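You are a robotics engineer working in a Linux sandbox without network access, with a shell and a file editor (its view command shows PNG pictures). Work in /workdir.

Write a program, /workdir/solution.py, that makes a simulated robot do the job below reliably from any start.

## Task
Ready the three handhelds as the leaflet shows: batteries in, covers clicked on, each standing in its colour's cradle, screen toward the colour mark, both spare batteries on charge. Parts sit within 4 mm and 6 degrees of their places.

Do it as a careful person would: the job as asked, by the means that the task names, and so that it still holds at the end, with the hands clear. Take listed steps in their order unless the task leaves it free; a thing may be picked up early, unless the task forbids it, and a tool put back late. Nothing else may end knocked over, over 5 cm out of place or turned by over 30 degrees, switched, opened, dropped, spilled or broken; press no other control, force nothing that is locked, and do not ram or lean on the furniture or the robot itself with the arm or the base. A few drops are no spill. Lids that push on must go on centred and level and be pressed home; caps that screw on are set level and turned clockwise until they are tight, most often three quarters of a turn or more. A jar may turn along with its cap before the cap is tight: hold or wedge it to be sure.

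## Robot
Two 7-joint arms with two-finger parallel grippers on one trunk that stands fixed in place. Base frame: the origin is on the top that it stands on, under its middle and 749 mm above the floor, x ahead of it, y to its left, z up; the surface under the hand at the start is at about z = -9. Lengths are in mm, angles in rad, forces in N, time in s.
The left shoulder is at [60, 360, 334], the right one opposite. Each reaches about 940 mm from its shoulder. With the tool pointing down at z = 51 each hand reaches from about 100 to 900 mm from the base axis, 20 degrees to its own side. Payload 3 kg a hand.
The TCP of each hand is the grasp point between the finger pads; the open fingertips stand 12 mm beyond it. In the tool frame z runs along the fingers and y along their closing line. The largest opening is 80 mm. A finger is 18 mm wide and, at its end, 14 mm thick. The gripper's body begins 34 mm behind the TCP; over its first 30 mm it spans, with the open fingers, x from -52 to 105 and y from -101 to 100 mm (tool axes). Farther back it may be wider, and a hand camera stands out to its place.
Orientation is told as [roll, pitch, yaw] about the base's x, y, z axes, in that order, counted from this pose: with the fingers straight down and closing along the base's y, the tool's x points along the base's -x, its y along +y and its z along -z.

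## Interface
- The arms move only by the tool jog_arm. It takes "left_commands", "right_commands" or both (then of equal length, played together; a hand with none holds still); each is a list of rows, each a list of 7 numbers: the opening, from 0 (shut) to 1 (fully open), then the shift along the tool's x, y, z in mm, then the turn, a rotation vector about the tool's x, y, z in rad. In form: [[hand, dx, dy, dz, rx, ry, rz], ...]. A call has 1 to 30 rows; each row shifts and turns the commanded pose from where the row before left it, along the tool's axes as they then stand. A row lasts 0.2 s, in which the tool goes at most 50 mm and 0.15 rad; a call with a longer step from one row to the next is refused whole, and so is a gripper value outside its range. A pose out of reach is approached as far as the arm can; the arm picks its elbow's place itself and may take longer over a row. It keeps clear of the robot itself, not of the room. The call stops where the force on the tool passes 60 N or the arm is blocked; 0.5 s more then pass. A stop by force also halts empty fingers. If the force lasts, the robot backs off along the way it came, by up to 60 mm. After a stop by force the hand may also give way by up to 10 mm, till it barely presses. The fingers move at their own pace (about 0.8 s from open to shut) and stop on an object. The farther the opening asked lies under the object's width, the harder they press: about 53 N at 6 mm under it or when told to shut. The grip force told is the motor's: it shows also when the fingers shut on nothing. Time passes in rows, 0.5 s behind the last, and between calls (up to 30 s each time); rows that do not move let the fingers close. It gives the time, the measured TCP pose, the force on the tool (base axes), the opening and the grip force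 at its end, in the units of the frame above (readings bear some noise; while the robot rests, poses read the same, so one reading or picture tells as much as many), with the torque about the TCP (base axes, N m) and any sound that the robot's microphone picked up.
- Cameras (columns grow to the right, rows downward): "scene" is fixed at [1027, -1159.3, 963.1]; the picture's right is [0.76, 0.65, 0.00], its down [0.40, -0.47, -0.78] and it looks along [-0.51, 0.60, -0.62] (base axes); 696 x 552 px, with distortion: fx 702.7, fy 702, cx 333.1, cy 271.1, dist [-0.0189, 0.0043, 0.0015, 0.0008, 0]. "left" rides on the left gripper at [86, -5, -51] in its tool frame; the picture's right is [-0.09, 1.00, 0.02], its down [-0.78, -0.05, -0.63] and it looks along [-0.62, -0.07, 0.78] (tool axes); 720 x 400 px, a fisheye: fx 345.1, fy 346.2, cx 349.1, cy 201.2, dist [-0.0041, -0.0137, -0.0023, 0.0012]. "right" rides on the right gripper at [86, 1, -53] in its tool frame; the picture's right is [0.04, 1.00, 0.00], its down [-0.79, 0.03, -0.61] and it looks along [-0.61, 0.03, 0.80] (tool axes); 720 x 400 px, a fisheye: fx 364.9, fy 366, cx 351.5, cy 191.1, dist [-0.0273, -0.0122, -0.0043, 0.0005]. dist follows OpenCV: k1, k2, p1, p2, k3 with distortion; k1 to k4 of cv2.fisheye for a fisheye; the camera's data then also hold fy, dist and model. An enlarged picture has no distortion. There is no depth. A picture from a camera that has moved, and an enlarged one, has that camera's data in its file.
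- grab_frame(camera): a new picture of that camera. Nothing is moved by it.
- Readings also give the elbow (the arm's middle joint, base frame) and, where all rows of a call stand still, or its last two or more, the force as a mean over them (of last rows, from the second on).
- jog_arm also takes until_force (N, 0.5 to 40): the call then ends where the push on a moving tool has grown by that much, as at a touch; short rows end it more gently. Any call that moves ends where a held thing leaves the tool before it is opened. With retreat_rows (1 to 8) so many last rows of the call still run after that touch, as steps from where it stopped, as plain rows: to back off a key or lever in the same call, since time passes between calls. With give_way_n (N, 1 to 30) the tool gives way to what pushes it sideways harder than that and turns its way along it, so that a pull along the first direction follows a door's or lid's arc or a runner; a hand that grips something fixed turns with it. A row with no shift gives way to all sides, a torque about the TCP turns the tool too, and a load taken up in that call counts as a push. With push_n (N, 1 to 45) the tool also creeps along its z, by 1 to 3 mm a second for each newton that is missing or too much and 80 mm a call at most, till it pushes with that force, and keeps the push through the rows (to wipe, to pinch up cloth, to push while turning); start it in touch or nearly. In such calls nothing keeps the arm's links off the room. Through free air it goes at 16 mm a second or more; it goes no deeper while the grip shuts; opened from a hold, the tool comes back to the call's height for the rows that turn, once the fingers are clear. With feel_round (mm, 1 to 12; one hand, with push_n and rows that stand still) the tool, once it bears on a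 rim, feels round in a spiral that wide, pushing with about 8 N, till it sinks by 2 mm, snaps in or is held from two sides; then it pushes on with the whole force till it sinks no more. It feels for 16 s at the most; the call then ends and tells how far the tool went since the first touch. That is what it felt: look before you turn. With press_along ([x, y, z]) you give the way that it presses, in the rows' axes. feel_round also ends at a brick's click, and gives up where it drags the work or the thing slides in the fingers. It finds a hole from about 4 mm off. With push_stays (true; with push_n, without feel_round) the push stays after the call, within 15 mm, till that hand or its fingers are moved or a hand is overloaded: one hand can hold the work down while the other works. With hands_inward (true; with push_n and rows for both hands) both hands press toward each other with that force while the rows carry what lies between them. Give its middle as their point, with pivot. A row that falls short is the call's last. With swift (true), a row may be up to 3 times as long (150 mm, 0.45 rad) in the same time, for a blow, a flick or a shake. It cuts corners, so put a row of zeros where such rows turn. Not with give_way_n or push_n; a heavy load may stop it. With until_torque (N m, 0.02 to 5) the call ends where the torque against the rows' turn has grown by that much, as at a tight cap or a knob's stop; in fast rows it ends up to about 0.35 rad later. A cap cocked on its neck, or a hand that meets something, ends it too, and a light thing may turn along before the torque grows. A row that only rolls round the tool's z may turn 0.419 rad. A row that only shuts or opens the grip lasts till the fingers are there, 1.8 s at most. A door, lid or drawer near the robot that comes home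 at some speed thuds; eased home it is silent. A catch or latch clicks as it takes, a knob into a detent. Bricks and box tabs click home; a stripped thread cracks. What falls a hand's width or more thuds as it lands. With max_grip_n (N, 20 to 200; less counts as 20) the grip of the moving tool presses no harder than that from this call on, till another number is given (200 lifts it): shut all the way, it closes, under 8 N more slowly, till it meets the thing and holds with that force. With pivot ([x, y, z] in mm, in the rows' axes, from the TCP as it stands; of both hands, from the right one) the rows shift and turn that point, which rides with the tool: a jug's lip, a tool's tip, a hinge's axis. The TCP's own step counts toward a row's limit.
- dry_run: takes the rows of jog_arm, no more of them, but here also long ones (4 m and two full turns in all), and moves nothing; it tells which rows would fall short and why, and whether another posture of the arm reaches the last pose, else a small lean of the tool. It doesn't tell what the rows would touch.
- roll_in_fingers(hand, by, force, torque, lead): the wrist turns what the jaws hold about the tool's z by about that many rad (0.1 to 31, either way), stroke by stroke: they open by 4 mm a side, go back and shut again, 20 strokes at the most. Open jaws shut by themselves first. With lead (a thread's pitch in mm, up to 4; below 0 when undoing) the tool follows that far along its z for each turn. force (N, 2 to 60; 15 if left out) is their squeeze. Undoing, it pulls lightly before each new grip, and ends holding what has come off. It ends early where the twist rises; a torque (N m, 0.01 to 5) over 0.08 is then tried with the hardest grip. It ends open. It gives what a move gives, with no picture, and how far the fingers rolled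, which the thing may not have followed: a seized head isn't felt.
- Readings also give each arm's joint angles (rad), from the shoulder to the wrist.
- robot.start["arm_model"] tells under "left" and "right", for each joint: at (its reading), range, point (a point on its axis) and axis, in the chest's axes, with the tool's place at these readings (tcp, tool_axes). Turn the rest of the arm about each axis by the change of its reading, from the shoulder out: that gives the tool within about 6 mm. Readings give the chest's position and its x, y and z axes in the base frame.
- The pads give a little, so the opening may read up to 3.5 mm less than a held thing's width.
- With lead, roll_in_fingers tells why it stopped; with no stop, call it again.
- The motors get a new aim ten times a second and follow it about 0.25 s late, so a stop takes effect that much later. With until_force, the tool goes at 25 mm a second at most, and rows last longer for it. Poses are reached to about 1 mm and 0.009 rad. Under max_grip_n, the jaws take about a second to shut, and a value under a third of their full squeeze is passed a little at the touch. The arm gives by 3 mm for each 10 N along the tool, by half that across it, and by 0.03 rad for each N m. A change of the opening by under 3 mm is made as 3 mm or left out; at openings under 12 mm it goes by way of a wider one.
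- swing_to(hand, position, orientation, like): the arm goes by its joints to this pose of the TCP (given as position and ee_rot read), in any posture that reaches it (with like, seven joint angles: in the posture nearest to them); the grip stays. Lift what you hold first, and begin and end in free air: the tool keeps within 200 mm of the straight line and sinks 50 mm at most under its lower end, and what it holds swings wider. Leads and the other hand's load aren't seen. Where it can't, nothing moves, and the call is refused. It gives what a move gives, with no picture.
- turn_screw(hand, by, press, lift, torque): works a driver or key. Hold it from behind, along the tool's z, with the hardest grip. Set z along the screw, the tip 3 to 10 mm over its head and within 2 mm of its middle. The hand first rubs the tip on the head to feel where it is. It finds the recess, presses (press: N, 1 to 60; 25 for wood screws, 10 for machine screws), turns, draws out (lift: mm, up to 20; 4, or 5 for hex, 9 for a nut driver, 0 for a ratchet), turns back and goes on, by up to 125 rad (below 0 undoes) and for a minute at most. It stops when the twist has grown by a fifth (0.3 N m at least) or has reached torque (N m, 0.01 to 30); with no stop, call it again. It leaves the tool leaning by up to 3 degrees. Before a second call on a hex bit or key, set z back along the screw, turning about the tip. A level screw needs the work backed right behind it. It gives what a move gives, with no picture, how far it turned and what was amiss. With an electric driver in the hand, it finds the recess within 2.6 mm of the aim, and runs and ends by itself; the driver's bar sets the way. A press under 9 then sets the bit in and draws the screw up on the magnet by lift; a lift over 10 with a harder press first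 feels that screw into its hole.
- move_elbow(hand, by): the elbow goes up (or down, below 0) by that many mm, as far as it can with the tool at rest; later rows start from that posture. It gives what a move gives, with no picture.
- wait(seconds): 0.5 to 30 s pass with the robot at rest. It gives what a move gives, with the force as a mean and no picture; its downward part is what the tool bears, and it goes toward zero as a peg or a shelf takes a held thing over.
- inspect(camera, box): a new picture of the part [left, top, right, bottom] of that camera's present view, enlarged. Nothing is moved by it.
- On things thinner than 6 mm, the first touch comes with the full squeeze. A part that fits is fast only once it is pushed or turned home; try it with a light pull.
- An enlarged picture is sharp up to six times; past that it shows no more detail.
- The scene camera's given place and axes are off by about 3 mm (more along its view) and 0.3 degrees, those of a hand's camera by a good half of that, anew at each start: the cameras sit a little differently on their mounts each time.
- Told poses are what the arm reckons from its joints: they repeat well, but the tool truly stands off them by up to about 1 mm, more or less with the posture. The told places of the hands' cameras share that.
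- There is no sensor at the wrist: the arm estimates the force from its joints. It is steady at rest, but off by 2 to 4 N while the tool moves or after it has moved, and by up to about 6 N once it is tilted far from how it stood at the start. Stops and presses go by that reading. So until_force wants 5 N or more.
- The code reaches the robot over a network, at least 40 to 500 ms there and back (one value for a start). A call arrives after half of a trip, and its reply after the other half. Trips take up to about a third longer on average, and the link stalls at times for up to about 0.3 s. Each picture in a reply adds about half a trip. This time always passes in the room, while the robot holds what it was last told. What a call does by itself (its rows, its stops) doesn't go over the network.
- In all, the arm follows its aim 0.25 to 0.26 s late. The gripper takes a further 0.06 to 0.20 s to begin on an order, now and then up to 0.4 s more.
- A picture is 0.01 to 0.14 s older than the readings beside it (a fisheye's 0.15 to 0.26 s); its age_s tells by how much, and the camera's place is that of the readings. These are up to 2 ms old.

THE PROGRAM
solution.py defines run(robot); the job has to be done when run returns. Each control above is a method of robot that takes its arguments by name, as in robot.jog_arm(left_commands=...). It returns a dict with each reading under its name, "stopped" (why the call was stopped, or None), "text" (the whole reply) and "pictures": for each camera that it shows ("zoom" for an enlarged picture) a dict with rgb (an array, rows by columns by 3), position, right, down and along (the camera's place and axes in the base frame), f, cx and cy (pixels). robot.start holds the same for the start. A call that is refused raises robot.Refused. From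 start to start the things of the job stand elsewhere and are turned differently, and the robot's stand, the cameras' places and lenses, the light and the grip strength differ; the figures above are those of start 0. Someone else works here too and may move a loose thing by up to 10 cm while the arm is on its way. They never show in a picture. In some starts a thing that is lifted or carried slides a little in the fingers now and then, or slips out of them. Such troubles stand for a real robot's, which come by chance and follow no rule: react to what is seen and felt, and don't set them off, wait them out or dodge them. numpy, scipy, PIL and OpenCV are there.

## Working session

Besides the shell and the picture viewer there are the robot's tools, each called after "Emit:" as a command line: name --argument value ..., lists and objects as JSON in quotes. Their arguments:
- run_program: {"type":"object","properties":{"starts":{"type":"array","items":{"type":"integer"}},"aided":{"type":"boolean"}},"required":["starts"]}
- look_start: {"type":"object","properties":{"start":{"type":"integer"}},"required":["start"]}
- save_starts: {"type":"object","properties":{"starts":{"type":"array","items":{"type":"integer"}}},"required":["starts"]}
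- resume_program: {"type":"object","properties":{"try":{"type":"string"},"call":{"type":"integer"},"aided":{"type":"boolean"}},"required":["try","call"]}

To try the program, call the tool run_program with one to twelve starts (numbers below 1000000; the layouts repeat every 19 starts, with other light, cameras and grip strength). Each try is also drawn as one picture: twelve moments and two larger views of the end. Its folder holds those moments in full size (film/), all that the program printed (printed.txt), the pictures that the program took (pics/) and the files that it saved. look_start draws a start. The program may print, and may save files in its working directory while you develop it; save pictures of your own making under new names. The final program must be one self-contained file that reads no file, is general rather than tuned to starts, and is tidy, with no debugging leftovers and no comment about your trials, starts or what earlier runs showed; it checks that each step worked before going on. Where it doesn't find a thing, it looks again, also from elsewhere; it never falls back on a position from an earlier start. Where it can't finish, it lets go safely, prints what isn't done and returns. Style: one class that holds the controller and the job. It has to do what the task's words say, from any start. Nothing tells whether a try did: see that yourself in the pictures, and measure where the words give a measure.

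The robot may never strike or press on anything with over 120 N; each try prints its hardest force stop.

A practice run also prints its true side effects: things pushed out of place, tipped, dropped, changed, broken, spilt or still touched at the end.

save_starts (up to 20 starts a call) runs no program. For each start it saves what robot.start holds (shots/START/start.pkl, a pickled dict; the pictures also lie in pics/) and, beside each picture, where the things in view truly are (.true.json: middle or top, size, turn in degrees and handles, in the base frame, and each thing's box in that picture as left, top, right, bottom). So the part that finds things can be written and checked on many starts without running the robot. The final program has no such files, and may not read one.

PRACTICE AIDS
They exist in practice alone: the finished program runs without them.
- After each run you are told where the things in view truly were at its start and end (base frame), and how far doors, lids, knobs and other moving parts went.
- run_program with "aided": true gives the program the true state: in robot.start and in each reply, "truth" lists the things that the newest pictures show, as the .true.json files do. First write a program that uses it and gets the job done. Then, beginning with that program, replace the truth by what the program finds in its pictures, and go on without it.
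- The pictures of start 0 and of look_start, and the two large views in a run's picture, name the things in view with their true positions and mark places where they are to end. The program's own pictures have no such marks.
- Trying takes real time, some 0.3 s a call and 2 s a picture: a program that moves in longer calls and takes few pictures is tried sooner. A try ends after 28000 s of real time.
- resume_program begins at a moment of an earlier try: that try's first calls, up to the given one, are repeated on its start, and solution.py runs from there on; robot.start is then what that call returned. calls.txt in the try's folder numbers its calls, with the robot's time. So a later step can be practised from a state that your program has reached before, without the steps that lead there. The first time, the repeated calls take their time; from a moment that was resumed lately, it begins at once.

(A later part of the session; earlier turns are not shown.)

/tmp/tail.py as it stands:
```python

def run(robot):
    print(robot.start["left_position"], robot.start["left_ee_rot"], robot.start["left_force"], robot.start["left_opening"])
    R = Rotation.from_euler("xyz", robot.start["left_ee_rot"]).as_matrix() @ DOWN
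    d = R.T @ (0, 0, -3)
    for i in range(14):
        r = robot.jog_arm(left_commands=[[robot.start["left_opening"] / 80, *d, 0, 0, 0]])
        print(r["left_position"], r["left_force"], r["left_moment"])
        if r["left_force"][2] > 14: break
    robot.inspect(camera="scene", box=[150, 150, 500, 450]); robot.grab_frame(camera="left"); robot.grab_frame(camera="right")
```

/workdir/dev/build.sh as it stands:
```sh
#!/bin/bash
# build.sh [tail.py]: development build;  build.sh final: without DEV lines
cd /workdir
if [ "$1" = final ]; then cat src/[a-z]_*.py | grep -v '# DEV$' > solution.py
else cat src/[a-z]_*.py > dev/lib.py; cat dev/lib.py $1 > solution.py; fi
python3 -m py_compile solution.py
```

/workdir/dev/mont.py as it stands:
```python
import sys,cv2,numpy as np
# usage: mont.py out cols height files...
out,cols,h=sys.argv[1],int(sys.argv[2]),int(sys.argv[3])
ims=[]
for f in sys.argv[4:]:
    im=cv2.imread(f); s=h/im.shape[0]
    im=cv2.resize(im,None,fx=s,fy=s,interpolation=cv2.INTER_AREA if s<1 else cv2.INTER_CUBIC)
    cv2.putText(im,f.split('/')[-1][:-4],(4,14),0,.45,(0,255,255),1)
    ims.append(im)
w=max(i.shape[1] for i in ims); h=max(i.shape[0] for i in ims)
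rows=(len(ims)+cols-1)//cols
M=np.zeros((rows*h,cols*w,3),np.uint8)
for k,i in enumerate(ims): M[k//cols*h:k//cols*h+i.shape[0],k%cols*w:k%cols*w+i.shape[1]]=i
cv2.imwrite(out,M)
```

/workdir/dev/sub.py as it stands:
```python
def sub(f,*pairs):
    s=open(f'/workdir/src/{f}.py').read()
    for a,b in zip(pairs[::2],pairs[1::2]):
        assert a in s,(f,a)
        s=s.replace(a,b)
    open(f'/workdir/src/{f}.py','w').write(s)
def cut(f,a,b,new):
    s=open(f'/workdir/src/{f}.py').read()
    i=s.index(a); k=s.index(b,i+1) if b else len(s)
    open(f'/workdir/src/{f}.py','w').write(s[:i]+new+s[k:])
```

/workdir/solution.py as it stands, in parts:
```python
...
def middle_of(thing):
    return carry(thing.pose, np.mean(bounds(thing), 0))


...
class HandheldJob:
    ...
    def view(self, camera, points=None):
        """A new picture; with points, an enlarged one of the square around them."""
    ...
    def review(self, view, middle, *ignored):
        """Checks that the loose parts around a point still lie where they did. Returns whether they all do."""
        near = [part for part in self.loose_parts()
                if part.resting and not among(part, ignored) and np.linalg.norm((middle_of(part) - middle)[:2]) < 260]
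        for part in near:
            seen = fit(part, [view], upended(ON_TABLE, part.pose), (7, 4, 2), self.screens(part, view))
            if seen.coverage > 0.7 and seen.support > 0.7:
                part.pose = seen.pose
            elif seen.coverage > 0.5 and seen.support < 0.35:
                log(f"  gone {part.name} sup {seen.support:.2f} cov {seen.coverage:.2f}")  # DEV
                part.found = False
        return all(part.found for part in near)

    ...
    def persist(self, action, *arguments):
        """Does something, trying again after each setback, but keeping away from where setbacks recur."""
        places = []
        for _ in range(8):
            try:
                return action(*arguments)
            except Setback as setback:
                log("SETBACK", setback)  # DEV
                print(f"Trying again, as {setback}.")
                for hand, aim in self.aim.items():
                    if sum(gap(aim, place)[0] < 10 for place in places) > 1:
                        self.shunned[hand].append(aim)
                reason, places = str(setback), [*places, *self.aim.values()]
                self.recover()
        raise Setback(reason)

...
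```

```bash
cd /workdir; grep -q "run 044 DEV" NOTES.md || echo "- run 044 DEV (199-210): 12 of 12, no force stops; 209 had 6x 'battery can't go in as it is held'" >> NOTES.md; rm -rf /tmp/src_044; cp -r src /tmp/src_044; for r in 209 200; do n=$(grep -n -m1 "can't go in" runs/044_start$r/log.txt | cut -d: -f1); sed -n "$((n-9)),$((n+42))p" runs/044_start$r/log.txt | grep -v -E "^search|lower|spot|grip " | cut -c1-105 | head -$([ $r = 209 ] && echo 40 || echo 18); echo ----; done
```

```text
pick battery right t=118.8
  see battery d [1.2  3.96 0.27] r [ 0.  0. -3.] sup 1.00 cov 1.00 [6]
insert battery t=133.5
   refused right [[-0.36, 0.48, 0.02, 2.14, -0.03, 0.52, 0.56], [-1.14, 0.16, 0.79, 2.74, 2.78, -0.31, 0.
   refused right [[-0.75, 0.32, 0.41, 2.44, 1.38, 0.11, 0.48], [-1.14, 0.16, 0.79, 2.74, 2.78, -0.31, 0.4
  see battery d [ 0.43  0.2  -0.2 ] r [ 1. -4.  0.] sup 0.87 cov 0.75 [7]
  see blue handheld d [-6.05  0.57 -0.15] r [ 0.  0. -3.] sup 1.00 cov 0.70 [8]
SETBACK the battery can't go in as it is held
choose cost 4.33 ("the blue handheld's battery", 'right', array([ 263., -461.,   80.]))
insert battery t=141.6
  see battery d [ 0.01 -0.    0.01] r [1. 0. 0.] sup 0.88 cov 0.75 [9]
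  see blue handheld d [-5.91  0.43  0.01] r [ 0.  0. -2.] sup 1.00 cov 0.70 [10]
SETBACK the battery can't go in as it is held
choose cost 4.27 ("the blue handheld's battery", 'right', array([ 263., -461.,   80.]))
insert battery t=145.3
  see battery d [-0.01  0.   -0.  ] r [0. 0. 0.] sup 0.88 cov 0.75 [11]
  see blue handheld d [-5.9   0.42  0.01] r [ 0.  0. -2.] sup 1.00 cov 0.70 [12]
SETBACK the battery can't go in as it is held
choose cost inf None
relocate battery right [ 263. -461.] -> [ 619. -481.] cost 7.02
   refused right [[-1.2, 0.16, 0.86, 2.74, 2.75, -0.31, 0.44], [-0.22, 0.49, 0.0, 2.13, 0.0, 0.52, -2.84]
  see battery d [ 0.27 -0.29  0.16] r [ 0. -2.  0.] sup 0.87 cov 0.68 [13]
choose cost 6.22 ("the yellow handheld's battery", 'left', array([122.,  84.,  -2.]))
pick battery left t=172.0
  see battery d [ 0.83  1.28 -0.16] r [ 0.  0. -5.] sup 1.00 cov 1.00 [14]
insert battery t=196.3
   refused left [[2.0, 0.35, -0.83, 2.59, -2.45, -0.4, 1.28], [1.09, 0.36, -0.12, 2.33, -1.41, 0.32, -0.9
  see battery d [-0.13 -0.14  0.3 ] r [-0.  6. -0.] sup 0.88 cov 0.65 [15]
  see yellow handheld d [-1.26 -1.26  0.28] r [ 0.  0. -7.] sup 1.00 cov 0.47 [16]
    in [-0.31 -0.3   6.59] [-0.8 -0.1  0.2]
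    press [ 0.1 -0.1 -0. ] [-0.3  1.5  8.4] False
    press [ 0.7 -1.  -6.3] [ 4.3 -3.8 44.4] False
    on top 0.9
  see yellow handheld d [-0.78  0.17 -0.16] r [ 0.  0. -2.] sup 0.97 cov 1.00 [17]
  home [-0.35 -1.56  0.96] tilt 12 sup 0.99 cov 1.00 [18]
choose cost 6.39 ("the blue handheld's battery", 'right', array([ 619., -481.,   -2.]))
pick battery right t=251.8
  see battery d [ 1.73 -0.65  0.36] r [ 0.  0. -0.] sup 1.00 cov 1.00 [19]
insert battery t=273.2
   refused right [[-0.67, 0.26, 0.42, 2.57, 2.01, 0.18, -1.45], [-1.11, 0.16, 0.77, 2.74, 2.77, -0.31, -2
----
choose cost 4.90 ("the yellow handheld's battery", 'right', array([ 380., -687.,   -2.]))
pick battery right t=129.0
  see battery d [1.34 0.91 0.01] r [0. 0. 1.] sup 1.00 cov 1.00 [6]
insert battery t=153.1
   refused right [[-0.3, 0.27, -0.55, 2.75, -1.14, -0.19, -1.43], [0.59, 0.18, -0.77, 2.71, -2.73, -0.32,
  see battery d [ 0.55 -0.13 -4.41] r [  0. -11.  -1.] sup 0.98 cov 0.62 [7]
  see yellow handheld d [ 1.37 -0.48 -0.  ] r [0. 0. 1.] sup 1.00 cov 0.45 [8]
SETBACK the battery can't go in as it is held
choose cost 4.24 ("the yellow handheld's battery", 'right', array([ 295., -371.,   74.]))
insert battery t=163.0
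  see battery d [0.17 0.17 0.05] r [-0. -2. -0.] sup 0.99 cov 0.61 [9]
  see yellow handheld d [ 1.36 -0.56  0.28] r [0. 0. 2.] sup 1.00 cov 0.47 [10]
SETBACK the battery can't go in as it is held
choose cost 4.37 ("the yellow handheld's battery", 'right', array([ 296., -372.,   79.]))
insert battery t=168.7
   refused right [[-0.68, 0.08, 0.35, 2.96, -0.13, -0.18, 0.11], [-0.48, 0.18, 0.46, 2.85, 1.57, -0.29, 0
  see battery d [0.01 0.18 0.11] r [ 0.  1. -1.] sup 0.99 cov 0.61 [11]
  see yellow handheld d [ 1.31 -0.04 -0.1 ] r [0. 0. 3.] sup 0.98 cov 0.47 [12]
----
```

```bash
cd /workdir && python3 - <<'E'
exec(open('dev/sub.py').read())
sub('g_look', '''            if seen.coverage > 0.7 and seen.support > 0.7:
                part.pose = seen.pose
''', '''            close = np.linalg.norm(view.camera[:3, 3] - middle_of(part)) < 450  # a far view is too coarse to measure by
            if close and seen.coverage > 0.7 and seen.support > 0.7:
                part.pose = seen.pose
''')
sub('j_job', '''        for _ in range(8):
            try:
''', '''        for _ in range(12):
            try:
''')
E
dev/build.sh final; awk 'length>120' solution.py | wc -l; grep -cE "DEV|pickle|dump" solution.py; python3 -c "import solution"; md5sum solution.py; cp solution.py /tmp/final_045.py; grep -h "stopped" runs/044_start204/log.txt runs/044_start210/log.txt | cut -c1-90
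```

```text
0
0
0f7714f4a9d8c56e13155f7ebc5308fe  solution.py
    t=152.7 swing_to ['heard: thud', 'stopped (right hand): the held thing left the tool; 
SETBACK the right arm was stopped on its way
    t=920.9 jog_arm ['stopped in row 6 (right hand): the held thing left the tool; the com
    t=943.9 jog_arm ['stopped in row 5 (right hand): the held thing left the tool; the com
    t=1058.7 swing_to ['heard: thud', 'stopped (left hand): the held thing left the tool; 
SETBACK the left arm was stopped on its way
    t=1128.6 swing_to ['heard: thud', 'stopped (left hand): the held thing left the tool; 
SETBACK the left arm was stopped on its way
    t=141.9 swing_to ['stopped (right hand): the held thing left the tool; the commanded p
SETBACK the right arm was stopped on its way
    t=239.4 jog_arm ['stopped in row 6 (right hand): the held thing left the tool; the com
```

Emit:
run_program --starts '[211,212,213,214,215,216,217,218,219,220,221,228]'

```text
start 211: the program ran to its end; ended at 811 s after 463 calls; force stops 0; side effects: none; picture: runs/045_start211/film.png
truly, at the start (base frame, mm): red handheld middle [218.0, -123.0, 11.0], turned 83.0 degrees; battery middle [238.0, -614.0, 3.0], turned -142.0 degrees; yellow handheld middle [296.0, -333.0, 11.0], turned -6.0 degrees; battery middle [147.0, -510.0, 3.0], turned -123.0 degrees; blue handheld middle [197.0, -46.0, 11.0], turned -97.0 degrees; battery middle [236.0, -494.0, 3.0], turned -117.0 degrees; battery middle [296.0, 302.0, 3.0], turned -140.0 degrees; battery middle [142.0, -226.0, 3.0], turned 30.0 degrees; battery cover middle [326.0, 111.0, 4.0], turned 50.0 degrees; battery cover middle [458.0, -496.0, 4.0], turned 167.0 degrees; battery cover middle [142.0,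 99.0, 4.0], turned 58.0 degrees; leaflet middle [605.0, -30.0, 131.0], turned -96.0 degrees
truly, at the end (base frame, mm): red handheld middle [414.0, -4.0, 88.0], turned 87.0 degrees; yellow handheld middle [410.0, -95.0, 88.0], turned 87.0 degrees; battery middle [395.0, -323.0, 37.0], turned 87.0 degrees; blue handheld middle [405.0, -187.0, 88.0], turned 87.0 degrees; battery middle [399.0, -262.0, 37.0], turned -93.0 degrees; battery cover middle [422.0, -4.0, 76.0], turned 87.0 degrees; battery cover middle [418.0, -95.0, 76.0], turned -93.0 degrees
Trying again, as the right arm can't reach.
Trying again, as the right arm was stopped on its way.
Trying again, as the right arm finds no clear way.

start 212: the program ran to its end; ended at 816 s after 428 calls; force stops 0; side effects: none; picture: runs/045_start212/film.png
truly, at the start (base frame, mm): red handheld middle [140.0, 1.0, 10.0], turned 2.0 degrees; battery middle [302.0, -241.0, 2.0], turned 115.0 degrees; yellow handheld middle [200.0, -140.0, 10.0], turned 91.0 degrees; battery middle [237.0, -357.0, 2.0], turned 173.0 degrees; blue handheld middle [293.0, 32.0, 10.0], turned -87.0 degrees; battery middle [341.0, -98.0, 2.0], turned -24.0 degrees; battery middle [296.0, 224.0, 2.0], turned 1.0 degrees; battery middle [411.0, -466.0, 2.0], turned 66.0 degrees; battery cover middle [415.0, 354.0, 3.0], turned 77.0 degrees; battery cover middle [200.0, 133.0, 3.0], turned 38.0 degrees; battery cover middle [399.0, -323.0, 3.0], turned 85.0 degrees; leaflet middle [655.0, 72.0, 139.0], turned -93.0 degrees
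truly, at the end (base frame, mm): red handheld middle [423.0, 117.0, 87.0], turned 93.0 degrees; yellow handheld middle [425.0, 25.0, 87.0], turned 93.0 degrees; battery middle [431.0, -141.0, 37.0], turned -87.0 degrees; blue handheld middle [430.0, -65.0, 87.0], turned 93.0 degrees; battery middle [434.0, -203.0, 37.0], turned -87.0 degrees; battery cover middle [437.0, -65.0, 75.0], turned -87.0 degrees; battery cover middle [433.0, 26.0, 75.0], turned 93.0 degrees

start 213: the program ran to its end; ended at 1037 s after 531 calls; force stops 0; side effects: none; picture: runs/045_start213/film.png
truly, at the start (base frame, mm): red handheld middle [255.0, 194.0, 3.0], turned 74.0 degrees; battery middle [293.0, -124.0, -4.0], turned 178.0 degrees; yellow handheld middle [160.0, 57.0, 3.0], turned 85.0 degrees; battery middle [297.0, 74.0, -4.0], turned 173.0 degrees; blue handheld middle [265.0, 283.0, 3.0], turned -107.0 degrees; battery middle [250.0, -212.0, -4.0], turned -61.0 degrees; battery middle [506.0, -120.0, -4.0], turned 66.0 degrees; battery middle [87.0, -103.0, -4.0], turned 8.0 degrees; battery cover middle [354.0, 426.0, -3.0], turned 17.0 degrees; battery cover middle [208.0, 487.0, -3.0], turned -96.0 degrees; battery cover middle [249.0, 662.0, -3.0], turned -101.0 degrees; leaflet middle [597.0, 116.0, 113.0], turned -79.0 degrees
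truly, at the end (base frame, mm): red handheld middle [400.0, 314.0, 74.0], turned 92.0 degrees; yellow handheld middle [402.0, 229.0, 74.0], turned 91.0 degrees; blue handheld middle [405.0, 146.0, 74.0], turned 92.0 degrees; battery middle [405.0, 75.0, 27.0], turned -88.0 degrees; battery middle [406.0, 20.0, 27.0], turned -88.0 degrees; battery cover middle [411.0, 146.0, 63.0], turned 92.0 degrees
Trying again, as the cover or a part near it has been moved.

start 214: the program ran to its end; ended at 889 s after 506 calls; force stops 0; side effects: none; picture: runs/045_start214/film.png
truly, at the start (base frame, mm): red handheld middle [128.0, 23.0, 8.0], turned -12.0 degrees; battery middle [262.0, -308.0, 0.0], turned 77.0 degrees; yellow handheld middle [265.0, 8.0, 8.0], turned 130.0 degrees; battery middle [456.0, -416.0, 0.0], turned 154.0 degrees; blue handheld middle [296.0, -176.0, 8.0], turned -100.0 degrees; battery middle [294.0, 207.0, 0.0], turned -27.0 degrees; battery middle [511.0, -286.0, 0.0], turned -47.0 degrees; battery middle [313.0, -472.0, 0.0], turned 78.0 degrees; battery cover middle [357.0, -402.0, 1.0], turned -14.0 degrees; battery cover middle [298.0, 315.0, 1.0], turned 37.0 degrees; battery cover middle [420.0, 293.0, 1.0], turned -57.0 degrees; leaflet middle [644.0, 99.0, 137.0], turned -93.0 degrees
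truly, at the end (base frame, mm): red handheld middle [444.0, 113.0, 81.0], turned 88.0 degrees; battery middle [433.0, -135.0, 33.0], turned -92.0 degrees; yellow handheld middle [440.0, 25.0, 81.0], turned 88.0 degrees; blue handheld middle [438.0, -63.0, 81.0], turned 88.0 degrees; battery middle [431.0, -195.0, 33.0], turned -92.0 degrees; battery cover middle [445.0, -63.0, 70.0], turned 88.0 degrees; battery cover middle [447.0, 25.0, 70.0], turned -92.0 degrees; battery cover middle [451.0, 113.0, 70.0], turned 88.0 degrees
Trying again, as the battery isn't in the fingers.

start 215: the program ran to its end; ended at 896 s after 529 calls; force stops 0; side effects: none; picture: runs/045_start215/film.png
truly, at the start (base frame, mm): red handheld middle [373.0, -338.0, 11.0], turned 24.0 degrees; battery middle [234.0, -125.0, 4.0], turned -31.0 degrees; yellow handheld middle [241.0, 200.0, 11.0], turned -94.0 degrees; battery middle [82.0, -125.0, 4.0], turned -66.0 degrees; blue handheld middle [263.0, 60.0, 11.0], turned -95.0 degrees; battery middle [320.0, -96.0, 4.0], turned -140.0 degrees; battery middle [312.0, -18.0, 4.0], turned -101.0 degrees; battery cover middle [85.0, 172.0, 5.0], turned 134.0 degrees; battery cover middle [237.0, 299.0, 5.0], turned 153.0 degrees; battery cover middle [308.0, -452.0, 5.0], turned 32.0 degrees; leaflet middle [659.0, 35.0, 139.0], turned -77.0 degrees
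truly, at the end (base frame, mm): red handheld middle [400.0, 221.0, 82.0], turned 95.0 degrees; battery middle [404.0, 221.0, 71.0], turned 95.0 degrees; yellow handheld middle [406.0, 136.0, 82.0], turned 95.0 degrees; battery middle [420.0, -75.0, 36.0], turned 94.0 degrees; blue handheld middle [413.0, 52.0, 82.0], turned 95.0 degrees; battery middle [416.0, -20.0, 36.0], turned 94.0 degrees; battery cover middle [407.0, 221.0, 72.0], turned 95.0 degrees; battery cover middle [419.0, 52.0, 72.0], turned -85.0 degrees

start 216: the program ran to its end; ended at 914 s after 491 calls; force stops 0; side effects: none; picture: runs/045_start216/film.png
truly, at the start (base frame, mm): red handheld middle [194.0, 233.0, 12.0], turned -88.0 degrees; battery middle [256.0, 37.0, 4.0], turned -176.0 degrees; yellow handheld middle [257.0, 486.0, 12.0], turned -73.0 degrees; battery middle [393.0, 593.0, 4.0], turned 39.0 degrees; blue handheld middle [255.0, 359.0, 12.0], turned -91.0 degrees; battery middle [123.0, 121.0, 4.0], turned 66.0 degrees; battery middle [208.0, 693.0, 4.0], turned -85.0 degrees; battery middle [121.0, 533.0, 4.0], turned -33.0 degrees; battery cover middle [304.0, -142.0, 4.0], turned 49.0 degrees; battery cover middle [517.0, 49.0, 4.0], turned -9.0 degrees; battery cover middle [153.0, -54.0, 4.0], turned 158.0 degrees; leaflet middle [611.0, 465.0, 122.0], turned -87.0 degrees
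truly, at the end (base frame, mm): red handheld middle [407.0, 466.0, 89.0], turned 89.0 degrees; yellow handheld middle [405.0, 374.0, 89.0], turned 89.0 degrees; blue handheld middle [403.0, 281.0, 89.0], turned 89.0 degrees; battery middle [398.0, 203.0, 39.0], turned 89.0 degrees; battery middle [397.0, 142.0, 39.0], turned 89.0 degrees; battery cover middle [410.0, 281.0, 78.0], turned -91.0 degrees

start 217: the program ran to its end; ended at 691 s after 424 calls; force stops 0; side effects: none; picture: runs/045_start217/film.png
truly, at the start (base frame, mm): red handheld middle [367.0, -291.0, 5.0], turned 122.0 degrees; battery middle [84.0, 37.0, -3.0], turned -56.0 degrees; yellow handheld middle [311.0, -184.0, 5.0], turned -28.0 degrees; battery middle [397.0, -515.0, -3.0], turned -176.0 degrees; blue handheld middle [57.0, -181.0, 5.0], turned -39.0 degrees; battery middle [559.0, -598.0, -3.0], turned 17.0 degrees; battery middle [359.0, -414.0, -3.0], turned -79.0 degrees; battery middle [193.0, 76.0, -3.0], turned 0.0 degrees; battery cover middle [505.0, -494.0, -2.0], turned 131.0 degrees; battery cover middle [174.0, -11.0, -2.0], turned 136.0 degrees; battery cover middle [760.0, -361.0, -2.0], turned -82.0 degrees; leaflet middle [588.0, 30.0, 116.0], turned -37.0 degrees
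truly, at the end (base frame, mm): red handheld middle [353.0, -25.0, 79.0], turned 129.0 degrees; battery middle [507.0, -221.0, 31.0], turned 129.0 degrees; yellow handheld middle [409.0, -94.0, 79.0], turned 129.0 degrees; blue handheld middle [465.0, -162.0, 79.0], turned 129.0 degrees; battery middle [545.0, -267.0, 31.0], turned -51.0 degrees; battery cover middle [470.0, -157.0, 68.0], turned -51.0 degrees; battery cover middle [359.0, -21.0, 68.0], turned -51.0 degrees

start 218: the program ran to its end; ended at 780 s after 465 calls; force stops 0; side effects: none; picture: runs/045_start218/film.png
truly, at the start (base frame, mm): red handheld middle [232.0, 133.0, 13.0], turned 45.0 degrees; battery middle [302.0, -199.0, 6.0], turned -161.0 degrees; yellow handheld middle [231.0, 4.0, 13.0], turned -98.0 degrees; battery middle [443.0, -413.0, 6.0], turned -28.0 degrees; blue handheld middle [206.0, -103.0, 13.0], turned 94.0 degrees; battery middle [211.0, -186.0, 6.0], turned -16.0 degrees; battery middle [473.0, 286.0, 6.0], turned -51.0 degrees; battery middle [298.0, -298.0, 6.0], turned 47.0 degrees; battery cover middle [229.0, 324.0, 7.0], turned -33.0 degrees; battery cover middle [254.0, 411.0, 7.0], turned -19.0 degrees; battery cover middle [305.0, -411.0, 7.0], turned 160.0 degrees; leaflet middle [663.0, -32.0, 137.0], turned -93.0 degrees
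truly, at the end (base frame, mm): red handheld middle [421.0, 146.0, 86.0], turned 83.0 degrees; battery middle [389.0, -97.0, 38.0], turned 83.0 degrees; yellow handheld middle [410.0, 60.0, 86.0], turned 83.0 degrees; blue handheld middle [401.0, -26.0, 86.0], turned 84.0 degrees; battery middle [382.0, -154.0, 38.0], turned 83.0 degrees; battery cover middle [417.0, 59.0, 75.0], turned 83.0 degrees; battery cover middle [408.0, -27.0, 75.0], turned -96.0 degrees; battery cover middle [427.0, 145.0, 75.0], turned -97.0 degrees

start 219: the program ran to its end; ended at 936 s after 517 calls; force stops 0; side effects: none; picture: runs/045_start219/film.png
truly, at the start (base frame, mm): red handheld middle [290.0, -175.0, 5.0], turned 91.0 degrees; battery middle [309.0, -491.0, -2.0], turned 1.0 degrees; yellow handheld middle [285.0, -370.0, 5.0], turned 82.0 degrees; battery middle [380.0, -687.0, -2.0], turned -18.0 degrees; blue handheld middle [203.0, -269.0, 5.0], turned 100.0 degrees; battery middle [270.0, 47.0, -2.0], turned -139.0 degrees; battery middle [97.0, -44.0, -2.0], turned 0.0 degrees; battery middle [208.0, -458.0, -2.0], turned 99.0 degrees; battery cover middle [420.0, -630.0, -1.0], turned 64.0 degrees; battery cover middle [439.0, 11.0, -1.0], turned 140.0 degrees; battery cover middle [184.0, -565.0, -1.0], turned 132.0 degrees; leaflet middle [659.0, -320.0, 130.0], turned -100.0 degrees
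truly, at the end (base frame, mm): red handheld middle [416.0, -123.0, 77.0], turned 89.0 degrees; yellow handheld middle [415.0, -209.0, 77.0], turned 88.0 degrees; blue handheld middle [412.0, -295.0, 77.0], turned 89.0 degrees; battery middle [406.0, -425.0, 30.0], turned 89.0 degrees; battery middle [408.0, -367.0, 30.0], turned 89.0 degrees; battery cover middle [423.0, -123.0, 67.0], turned 89.0 degrees; battery cover middle [419.0, -295.0, 67.0], turned 89.0 degrees; battery cover middle [422.0, -209.0, 67.0], turned 88.0 degrees
Trying again, as the fingers missed the battery.

start 220: the program ran to its end; ended at 753 s after 465 calls; force stops 0; side effects: none; picture: runs/045_start220/film.png
truly, at the start (base frame, mm): red handheld middle [394.0, 584.0, 14.0], turned 171.0 degrees; battery middle [79.0, 480.0, 6.0], turned -121.0 degrees; yellow handheld middle [246.0, 307.0, 14.0], turned 172.0 degrees; battery middle [318.0, -124.0, 6.0], turned -86.0 degrees; blue handheld middle [179.0, 66.0, 14.0], turned 173.0 degrees; battery middle [338.0, 402.0, 6.0], turned -161.0 degrees; battery middle [300.0, 94.0, 6.0], turned -81.0 degrees; battery middle [532.0, -27.0, 6.0], turned 79.0 degrees; battery cover middle [358.0, -215.0, 7.0], turned -138.0 degrees; battery cover middle [246.0, 440.0, 7.0], turned -86.0 degrees; battery cover middle [348.0, -12.0, 7.0], turned 58.0 degrees; leaflet middle [650.0, 310.0, 135.0], turned -106.0 degrees
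truly, at the end (base frame, mm): red handheld middle [450.0, 398.0, 95.0], turned 87.0 degrees; battery middle [435.0, 126.0, 42.0], turned -91.0 degrees; yellow handheld middle [446.0, 302.0, 95.0], turned 87.0 degrees; blue handheld middle [441.0, 206.0, 95.0], turned 87.0 degrees; battery middle [432.0, 61.0, 42.0], turned -93.0 degrees; battery cover middle [458.0, 398.0, 83.0], turned 87.0 degrees; battery cover middle [454.0, 301.0, 83.0], turned -93.0 degrees; battery cover middle [448.0, 205.0, 83.0], turned -93.0 degrees

start 221: the program ran to its end; ended at 991 s after 468 calls; force stops 0; side effects: none; picture: runs/045_start221/film.png
truly, at the start (base frame, mm): red handheld middle [207.0, 226.0, 10.0], turned 131.0 degrees; battery middle [452.0, -204.0, 2.0], turned 73.0 degrees; yellow handheld middle [294.0, -124.0, 10.0], turned -74.0 degrees; battery middle [84.0, -223.0, 2.0], turned 0.0 degrees; blue handheld middle [305.0, 9.0, 10.0], turned -96.0 degrees; battery middle [231.0, -227.0, 2.0], turned 144.0 degrees; battery middle [378.0, 523.0, 2.0], turned 71.0 degrees; battery middle [320.0, 317.0, 2.0], turned 103.0 degrees; battery cover middle [543.0, -291.0, 3.0], turned 19.0 degrees; battery cover middle [170.0, 476.0, 3.0], turned 168.0 degrees; battery cover middle [330.0, -290.0, 3.0], turned -61.0 degrees; leaflet middle [682.0, -2.0, 121.0], turned -85.0 degrees
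truly, at the end (base frame, mm): red handheld middle [418.0, 229.0, 86.0], turned 97.0 degrees; yellow handheld middle [429.0, 139.0, 86.0], turned 97.0 degrees; battery middle [446.0, -26.0, 36.0], turned -83.0 degrees; blue handheld middle [440.0, 48.0, 86.0], turned 97.0 degrees; battery middle [452.0, -86.0, 36.0], turned 97.0 degrees; battery middle [422.0, 229.0, 74.0], turned 97.0 degrees; battery cover middle [425.0, 230.0, 75.0], turned -83.0 degrees; battery cover middle [447.0, 49.0, 75.0], turned -83.0 degrees; battery cover middle [436.0, 140.0, 75.0], turned 97.0 degrees

start 228: the program ran to its end; ended at 662 s after 414 calls; force stops 0; side effects: none; picture: runs/045_start228/film.png
truly, at the start (base frame, mm): red handheld middle [411.0, -348.0, 6.0], turned -58.0 degrees; battery middle [388.0, -506.0, -2.0], turned 132.0 degrees; yellow handheld middle [236.0, -224.0, 6.0], turned -26.0 degrees; battery middle [640.0, -433.0, -2.0], turned -71.0 degrees; blue handheld middle [268.0, -464.0, 6.0], turned -114.0 degrees; battery middle [596.0, -549.0, -2.0], turned 39.0 degrees; battery middle [123.0, 83.0, -2.0], turned 132.0 degrees; battery middle [485.0, -533.0, -2.0], turned -34.0 degrees; battery cover middle [493.0, -624.0, -2.0], turned 21.0 degrees; battery cover middle [209.0, -92.0, -2.0], turned -60.0 degrees; battery cover middle [130.0, -210.0, -2.0], turned 148.0 degrees; leaflet middle [544.0, 58.0, 129.0], turned -34.0 degrees
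truly, at the end (base frame, mm): red handheld middle [352.0, -74.0, 83.0], turned 130.0 degrees; battery middle [518.0, -274.0, 32.0], turned 130.0 degrees; yellow handheld middle [412.0, -143.0, 83.0], turned 130.0 degrees; blue handheld middle [471.0, -213.0, 83.0], turned 130.0 degrees; battery middle [558.0, -321.0, 32.0], turned 129.0 degrees; battery cover middle [477.0, -208.0, 71.0], turned -50.0 degrees; battery cover middle [417.0, -139.0, 71.0], turned 130.0 degrees; battery cover middle [358.0, -69.0, 71.0], turned -50.0 degrees
```

```bash
cd /workdir && md5sum solution.py && ls -d runs/045_* && files=""; for d in runs/045_*; do files="$files $(ls $d/pics/*zoom.png | sort -V | tail -6 | head -1)"; done; echo $files; python3 dev/mont.py dev/a.png 4 420 $files; wc -l solution.py; ls runs/045_* | head -30
```

```text
0f7714f4a9d8c56e13155f7ebc5308fe  solution.py
runs/045_start211
runs/045_start212
runs/045_start213
runs/045_start214
runs/045_start215
runs/045_start216
runs/045_start217
runs/045_start218
runs/045_start219
runs/045_start220
runs/045_start221
runs/045_start228
runs/045_start211/pics/507_zoom.png runs/045_start212/pics/474_zoom.png runs/045_start213/pics/580_zoom.png runs/045_start214/pics/553_zoom.png runs/045_start215/pics/574_zoom.png runs/045_start216/pics/535_zoom.png runs/045_start217/pics/465_zoom.png runs/045_start218/pics/509_zoom.png runs/045_start219/pics/565_zoom.png runs/045_start220/pics/507_zoom.png runs/045_start221/pics/517_zoom.png runs/045_start228/pics/454_zoom.png
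1913 solution.py
runs/045_start211:
calls.txt
film
film.png
pics
printed.txt
solution.py

runs/045_start212:
calls.txt
film
film.png
pics
printed.txt
solution.py

runs/045_start213:
calls.txt
film
film.png
pics
printed.txt
solution.py

runs/045_start214:
calls.txt
film
film.png
pics
printed.txt
```

View /workdir/dev/a.png

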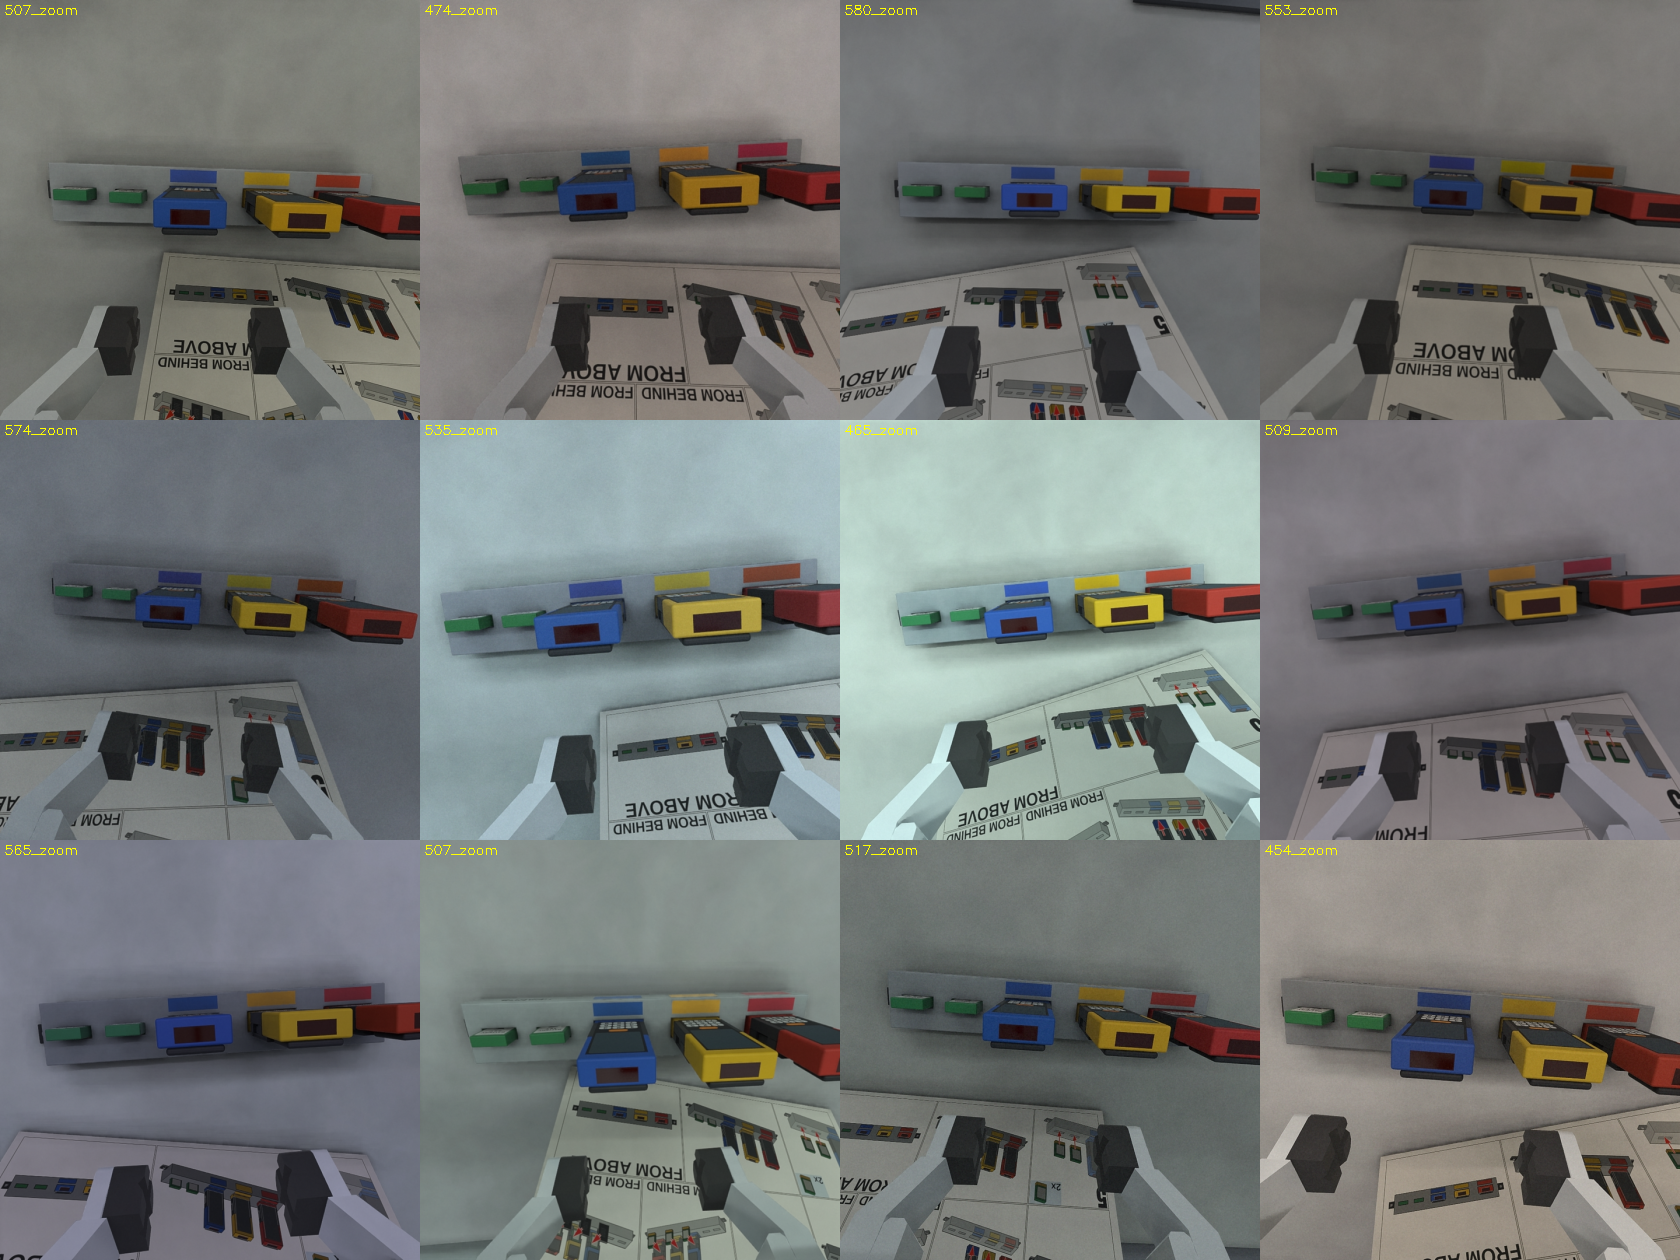

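View /workdir/runs/045_start211/film.png

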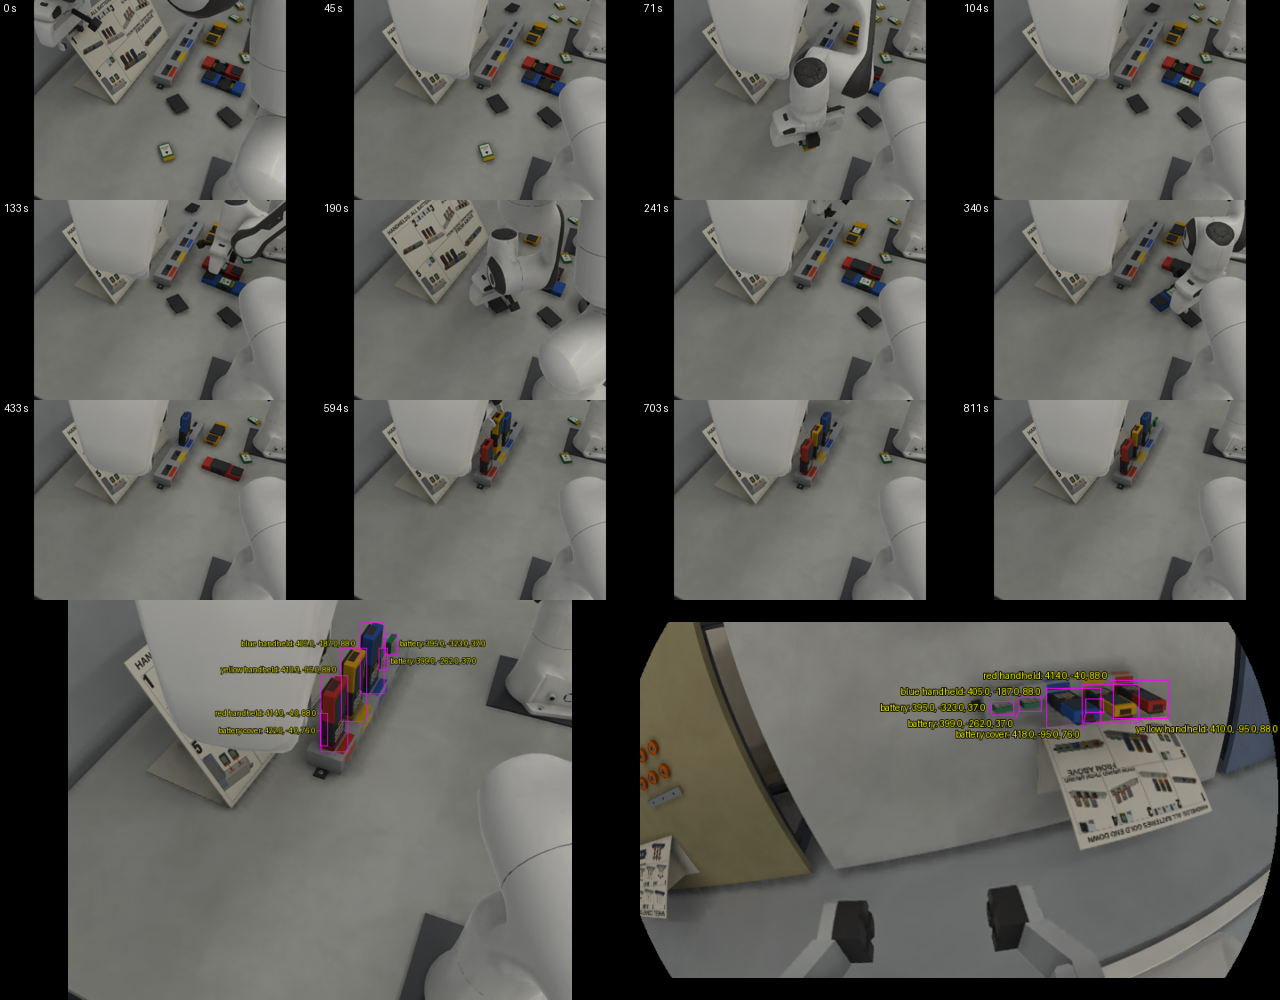

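```bash
cd /workdir && for d in runs/045_*; do echo "== $d"; cat $d/printed.txt; done
```

```text
== runs/045_start211
Trying again, as the right arm can't reach.
Trying again, as the right arm was stopped on its way.
Trying again, as the right arm finds no clear way.
== runs/045_start212
== runs/045_start213
Trying again, as the cover or a part near it has been moved.
== runs/045_start214
Trying again, as the battery isn't in the fingers.
== runs/045_start215
== runs/045_start216
== runs/045_start217
== runs/045_start218
== runs/045_start219
Trying again, as the fingers missed the battery.
== runs/045_start220
== runs/045_start221
== runs/045_start228
```

```bash
cd /workdir && ls; ls dev | head -100; ls dev/*leaf* 2>/dev/null; sed -n 1,140p solution.py
```

```text
__pycache__
dev
pics
runs
shots
solution.py
src
start0
a.png
b.png
ba.pkl
ba.py
brief.sh
build.sh
covtest.py
covtest2.py
docks.pkl
drops.py
dv.py
fake.py
fits.py
fk.sh
lib.py
m0.png
m1.png
m2.png
m3.png
maps.py
mont.py
ortho.py
pr.py
probe2.py
probe_drop.py
probe_fall.py
probe_self.py
probe_swing.py
st.py
sub.py
t.py
t105.py
t105b.py
t106.py
t97.py
tdet.py
tdock.py
tdrop.py
tfing.py
tipt.py
tri.py
truth.py
ways.py
where.py
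why.py
xhelp.py
xlib.py
"""Readies three handhelds: batteries in, covers on, into their cradles, spares on charge.

Things are found by their colours and measured by fitting box models to their edges. The dock is
measured first; it gives the table's height and the size of all things. Then, step by step, the
planner picks the hand, grasp and part that fill a seat most easily, moving parts about on the table
where no grasp serves. A held part and its seat are measured in one picture before the part goes in,
and each seat is checked afterwards. After a setback the robot looks again and plans anew.

Lengths are in mm, angles in rad, forces in N. A pose is a 4 x 4 matrix in the base frame.
"""
import itertools
from contextlib import suppress
from types import SimpleNamespace

import cv2
import numpy as np
from scipy.spatial.transform import Rotation

# ---------------------------------------------------------------- the robot's shape

SIDE = {"left": -1.0, "right": 1.0}  # the left arm is the right one's mirror image
OTHER = {"left": "right", "right": "left"}
UPPER_ARM = np.array([82.5, 0.0, 316.0])
FOREARM = np.array([-82.5, 0.0, 384.0])
WRIST = np.array([-88.0, 0.0, 207.0])
FULL_OPENING = 80.0
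SELF_GAP = 21.0  # about this near to itself the robot stops
LEVERS = np.array([1.0, 1.2, 1.0, 1.0, 0.6, 0.6, 0.3])  # how much each joint's turn moves the hand
FOLDED = np.array([(swivel, -0.9, 0.0, 2.15, 0.0, 1.89, -0.3) for swivel in (-0.5, 0.0, -1.0, 0.5)])  # out of the way

# Balls (x, y, z, radius) that cover the right arm, in the frames after joints 1 to 6.
LINK_BALLS = [
    np.array(balls, float) for balls in (
        [(0, 0, -314, 59), (0, 0, -242, 70), (0, 0, -193, 68), (0, 0, -150, 60), (0, -30, -80, 60), (0, -72, 0, 56),
         (0, 0, 0, 60), (0, 72, 0, 56)],
        [(0, 30, 80, 60), (0, 0, 160, 60), (0, 0, 230, 60)],
        [(-50, 25, -45, 58), (0, 55, 0, 56), (0, -55, 0, 56)],
        [(-50, -25, 45, 58), (-82, 0, 95, 60), (-82, 0, 160, 60)],
        [(0, 45, -175, 48), (0, 80, -120, 36), (0, 90, -65, 38), (0, 72, 0, 58), (0, 0, 0, 54)],
        [(-88, 0, -35, 50), (-88, 0, 15, 50), (-88, 0, 70, 48)])]
COLUMN, UPPER, MOVING, LOWER = slice(0, 8), slice(0, 11), slice(8, None), slice(18, None)  # ranges of these balls
PALM_BALLS = np.array(
    [(x, y, -42, 8) for x in (-11, 11) for y in np.linspace(-93, 93, 13)]
    + [(0, y, -75, 31) for y in np.linspace(-72, 72, 6)]
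    + [(-48, y, z, 4) for y in (-12, 12) for z in np.linspace(-52, -81, 6)]
    + [(-15, -60, -115, 35), (0, 75, -105, 25), (62, 0, -72, 14)], float)
FINGER_BALLS = np.array(  # y counts from the pad's face
    [(x, y, z, 2) for x in (-7, 0, 7) for y in (2, 12) for z in (10, 2)]
    + [(0, 8, -6, 9), (0, 13, -16, 9), (0, 17, -26, 10)], float)

# ---------------------------------------------------------------- the things' shapes

COLOURS = {
    "table": (128, 128, 128), "grey": (120, 124, 132), "white": (195, 195, 195), "dark": (52, 53, 57),
    "hole": (70, 72, 75), "green": (40, 105, 60), "gold": (185, 140, 35), "any": (np.nan,) * 3,
    "red": (155, 48, 40), "yellow": (185, 150, 30), "blue": (40, 72, 155)}
HUES = {"red": (-40, 26), "yellow": (26, 75), "gold": (20, 75), "green": (95, 180), "blue": (190, 270)}
BODY_COLOURS = ("red", "yellow", "blue")
TONE_AXES = np.array([(0.25, 0.25, 0.25), (0.71, -0.71, 0), (0.41, 0.41, -0.82)], np.float32).T

# A shape is a list of boxes: colour, x from and to, y from and to, z from and to, edge rounding.
# All things share one scale, which is measured. A part's x runs from its gold end or its foot,
# and its z points up as it lies. A handheld's origin is under the middle of its bay.
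# The dock's x runs from the colour marks to the back, and its origin is under the middle cradle.
BATTERY_SEAT, COVER_SEAT, DOCK_SEAT, DOCK_TOP = 12.0, 13.9, 12.5, 39.5
CRADLES, SLOTS = (90.4, 0.0, -90.4), (-165.8, -226.2)
SHAPES = {
    "handheld": [
        ("body", -66.1, -29.2, -28, 28, 0.1, 22, 1.6), ("body", 29.2, 89.2, -28, 28, 0.1, 22, 1.6),
        ("dark", -29.2, 29.2, -28, 28, 0.1, 12, 0.6), ("dark", 48, 88.2, -22, 22, 22, 27.5, 1.4),
        *(("dark", *x, *y, 12, 22, 0.6) for x in ((-29.2, -12.2), (12.2, 29.2)) for y in ((-28, -18.9), (18.9, 28))),
        ("gold", -27.9, -19, -17.2, 17.2, 12, 12.1, 0), ("dark", 89.2, 89.25, -15.2, 15.2, 7.2, 19, 0),
        ("dark", -29, 80.3, -23.1, 23.1, 0.05, 0.1, 0), ("white", -25.6, 4.2, -19.6, 19.6, 0, 0.05, 0)],
    "battery": [
        ("green", -18.4, 28, -18, 18, 0, 12, 1.3), ("gold", -28, -18.4, -18, 18, 0, 12, 1.3),
        ("white", -13.1, 23.1, -15.1, 15.1, 12, 12.05, 0), ("white", -13.1, 23.1, -15.1, 15.1, -0.05, 0, 0)],
    "cover": [
        ("dark", -36, 36, -25, 25, 7.7, 13.7, 0.85),
        *(("dark", -11, 11, *y, 0, 7.7, 0.85) for y in ((-24.8, -19.5), (19.5, 24.8)))],
    "dock": [
        ("grey", -35.2, 35.2, -263, 136, 0, DOCK_TOP, 0),
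        *(("hole", -12, 12, y - 29, y + 29, DOCK_TOP, DOCK_TOP + 0.05, 0) for y in CRADLES),
        *(("hole", -6.8, 6.8, y - 18.9, y + 18.9, DOCK_TOP, DOCK_TOP + 0.05, 0) for y in SLOTS)],
    "marks": [("body", -32.15, -17.2, -28, 28, DOCK_TOP, DOCK_TOP + 0.05, 0),
              ("body", -35.25, -35.2, -28, 28, 12, 33.7, 0)],
    "tabletop": [],
    "fingertips": [  # wide open, in the tool's frame; no edges are looked for around the colour "any"
        ("any", -8.8, 8.8, -40, 40, -5.5, 9.4, 0),
        *(("dark", -8.8, 8.8, *y, -5.5, 9.4, 0) for y in ((-49, -40), (40, 49))),
        *(("any", -8.8, 8.8, *y, -20, -5.5, 0) for y in ((-54, -46), (46, 54)))],
}

# How far a thing may be from where it is expected: along its axes, about them, and in size.
ON_TABLE = (8, 8, 0, 0, 0, 0.15, 0)
SEEN_CLOSELY = (6, 6, 1.5, 0, 0, 0.1, 0)
TUMBLED = (10, 10, 10, 0.2, 0.2, 0.2, 0)
FIXED = (3, 3, 1.5, 0, 0, 0.001, 0)
LEANING = (2, 2, 3, 0.02, 0.08, 0.03, 0)
IN_SEAT = (2, 1.5, 2, 0.02, 0.05, 0.03, 0)
IN_FINGERS = (6, 2, 6, 0.005, 0.15, 0.005, 0)

HOVER = 70.0  # the hand looks from this height before it takes or places a part


# ---------------------------------------------------------------- geometry

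def turn(axis, angle):
    """Rotation matrices about axis 0, 1 or 2 for an angle or an array of angles."""
    angle = np.asarray(angle, float)
    i, j = (axis + 1) % 3, (axis + 2) % 3
    matrix = np.zeros(angle.shape + (3, 3))
    matrix[..., axis, axis] = 1.0
    matrix[..., i, i] = matrix[..., j, j] = np.cos(angle)
    matrix[..., j, i] = np.sin(angle)
    matrix[..., i, j] = -matrix[..., j, i]
    return matrix


def frame(position=(0.0, 0.0, 0.0), rotation=None):
    pose = np.eye(4)
    pose[:3, 3] = position
    if rotation is not None:
        pose[:3, :3] = rotation
    return pose


def inverse(pose):
    return frame(-pose[:3, :3].T @ pose[:3, 3], pose[:3, :3].T)


def carry(pose, points):
    """Points given in the frame of a pose, in the frame that the pose is given in."""
    return np.asarray(points, float) @ pose[:3, :3].T + pose[:3, 3]


def raised(pose, height):
    return frame((0.0, 0.0, height)) @ pose


def rotvec(matrix):
```

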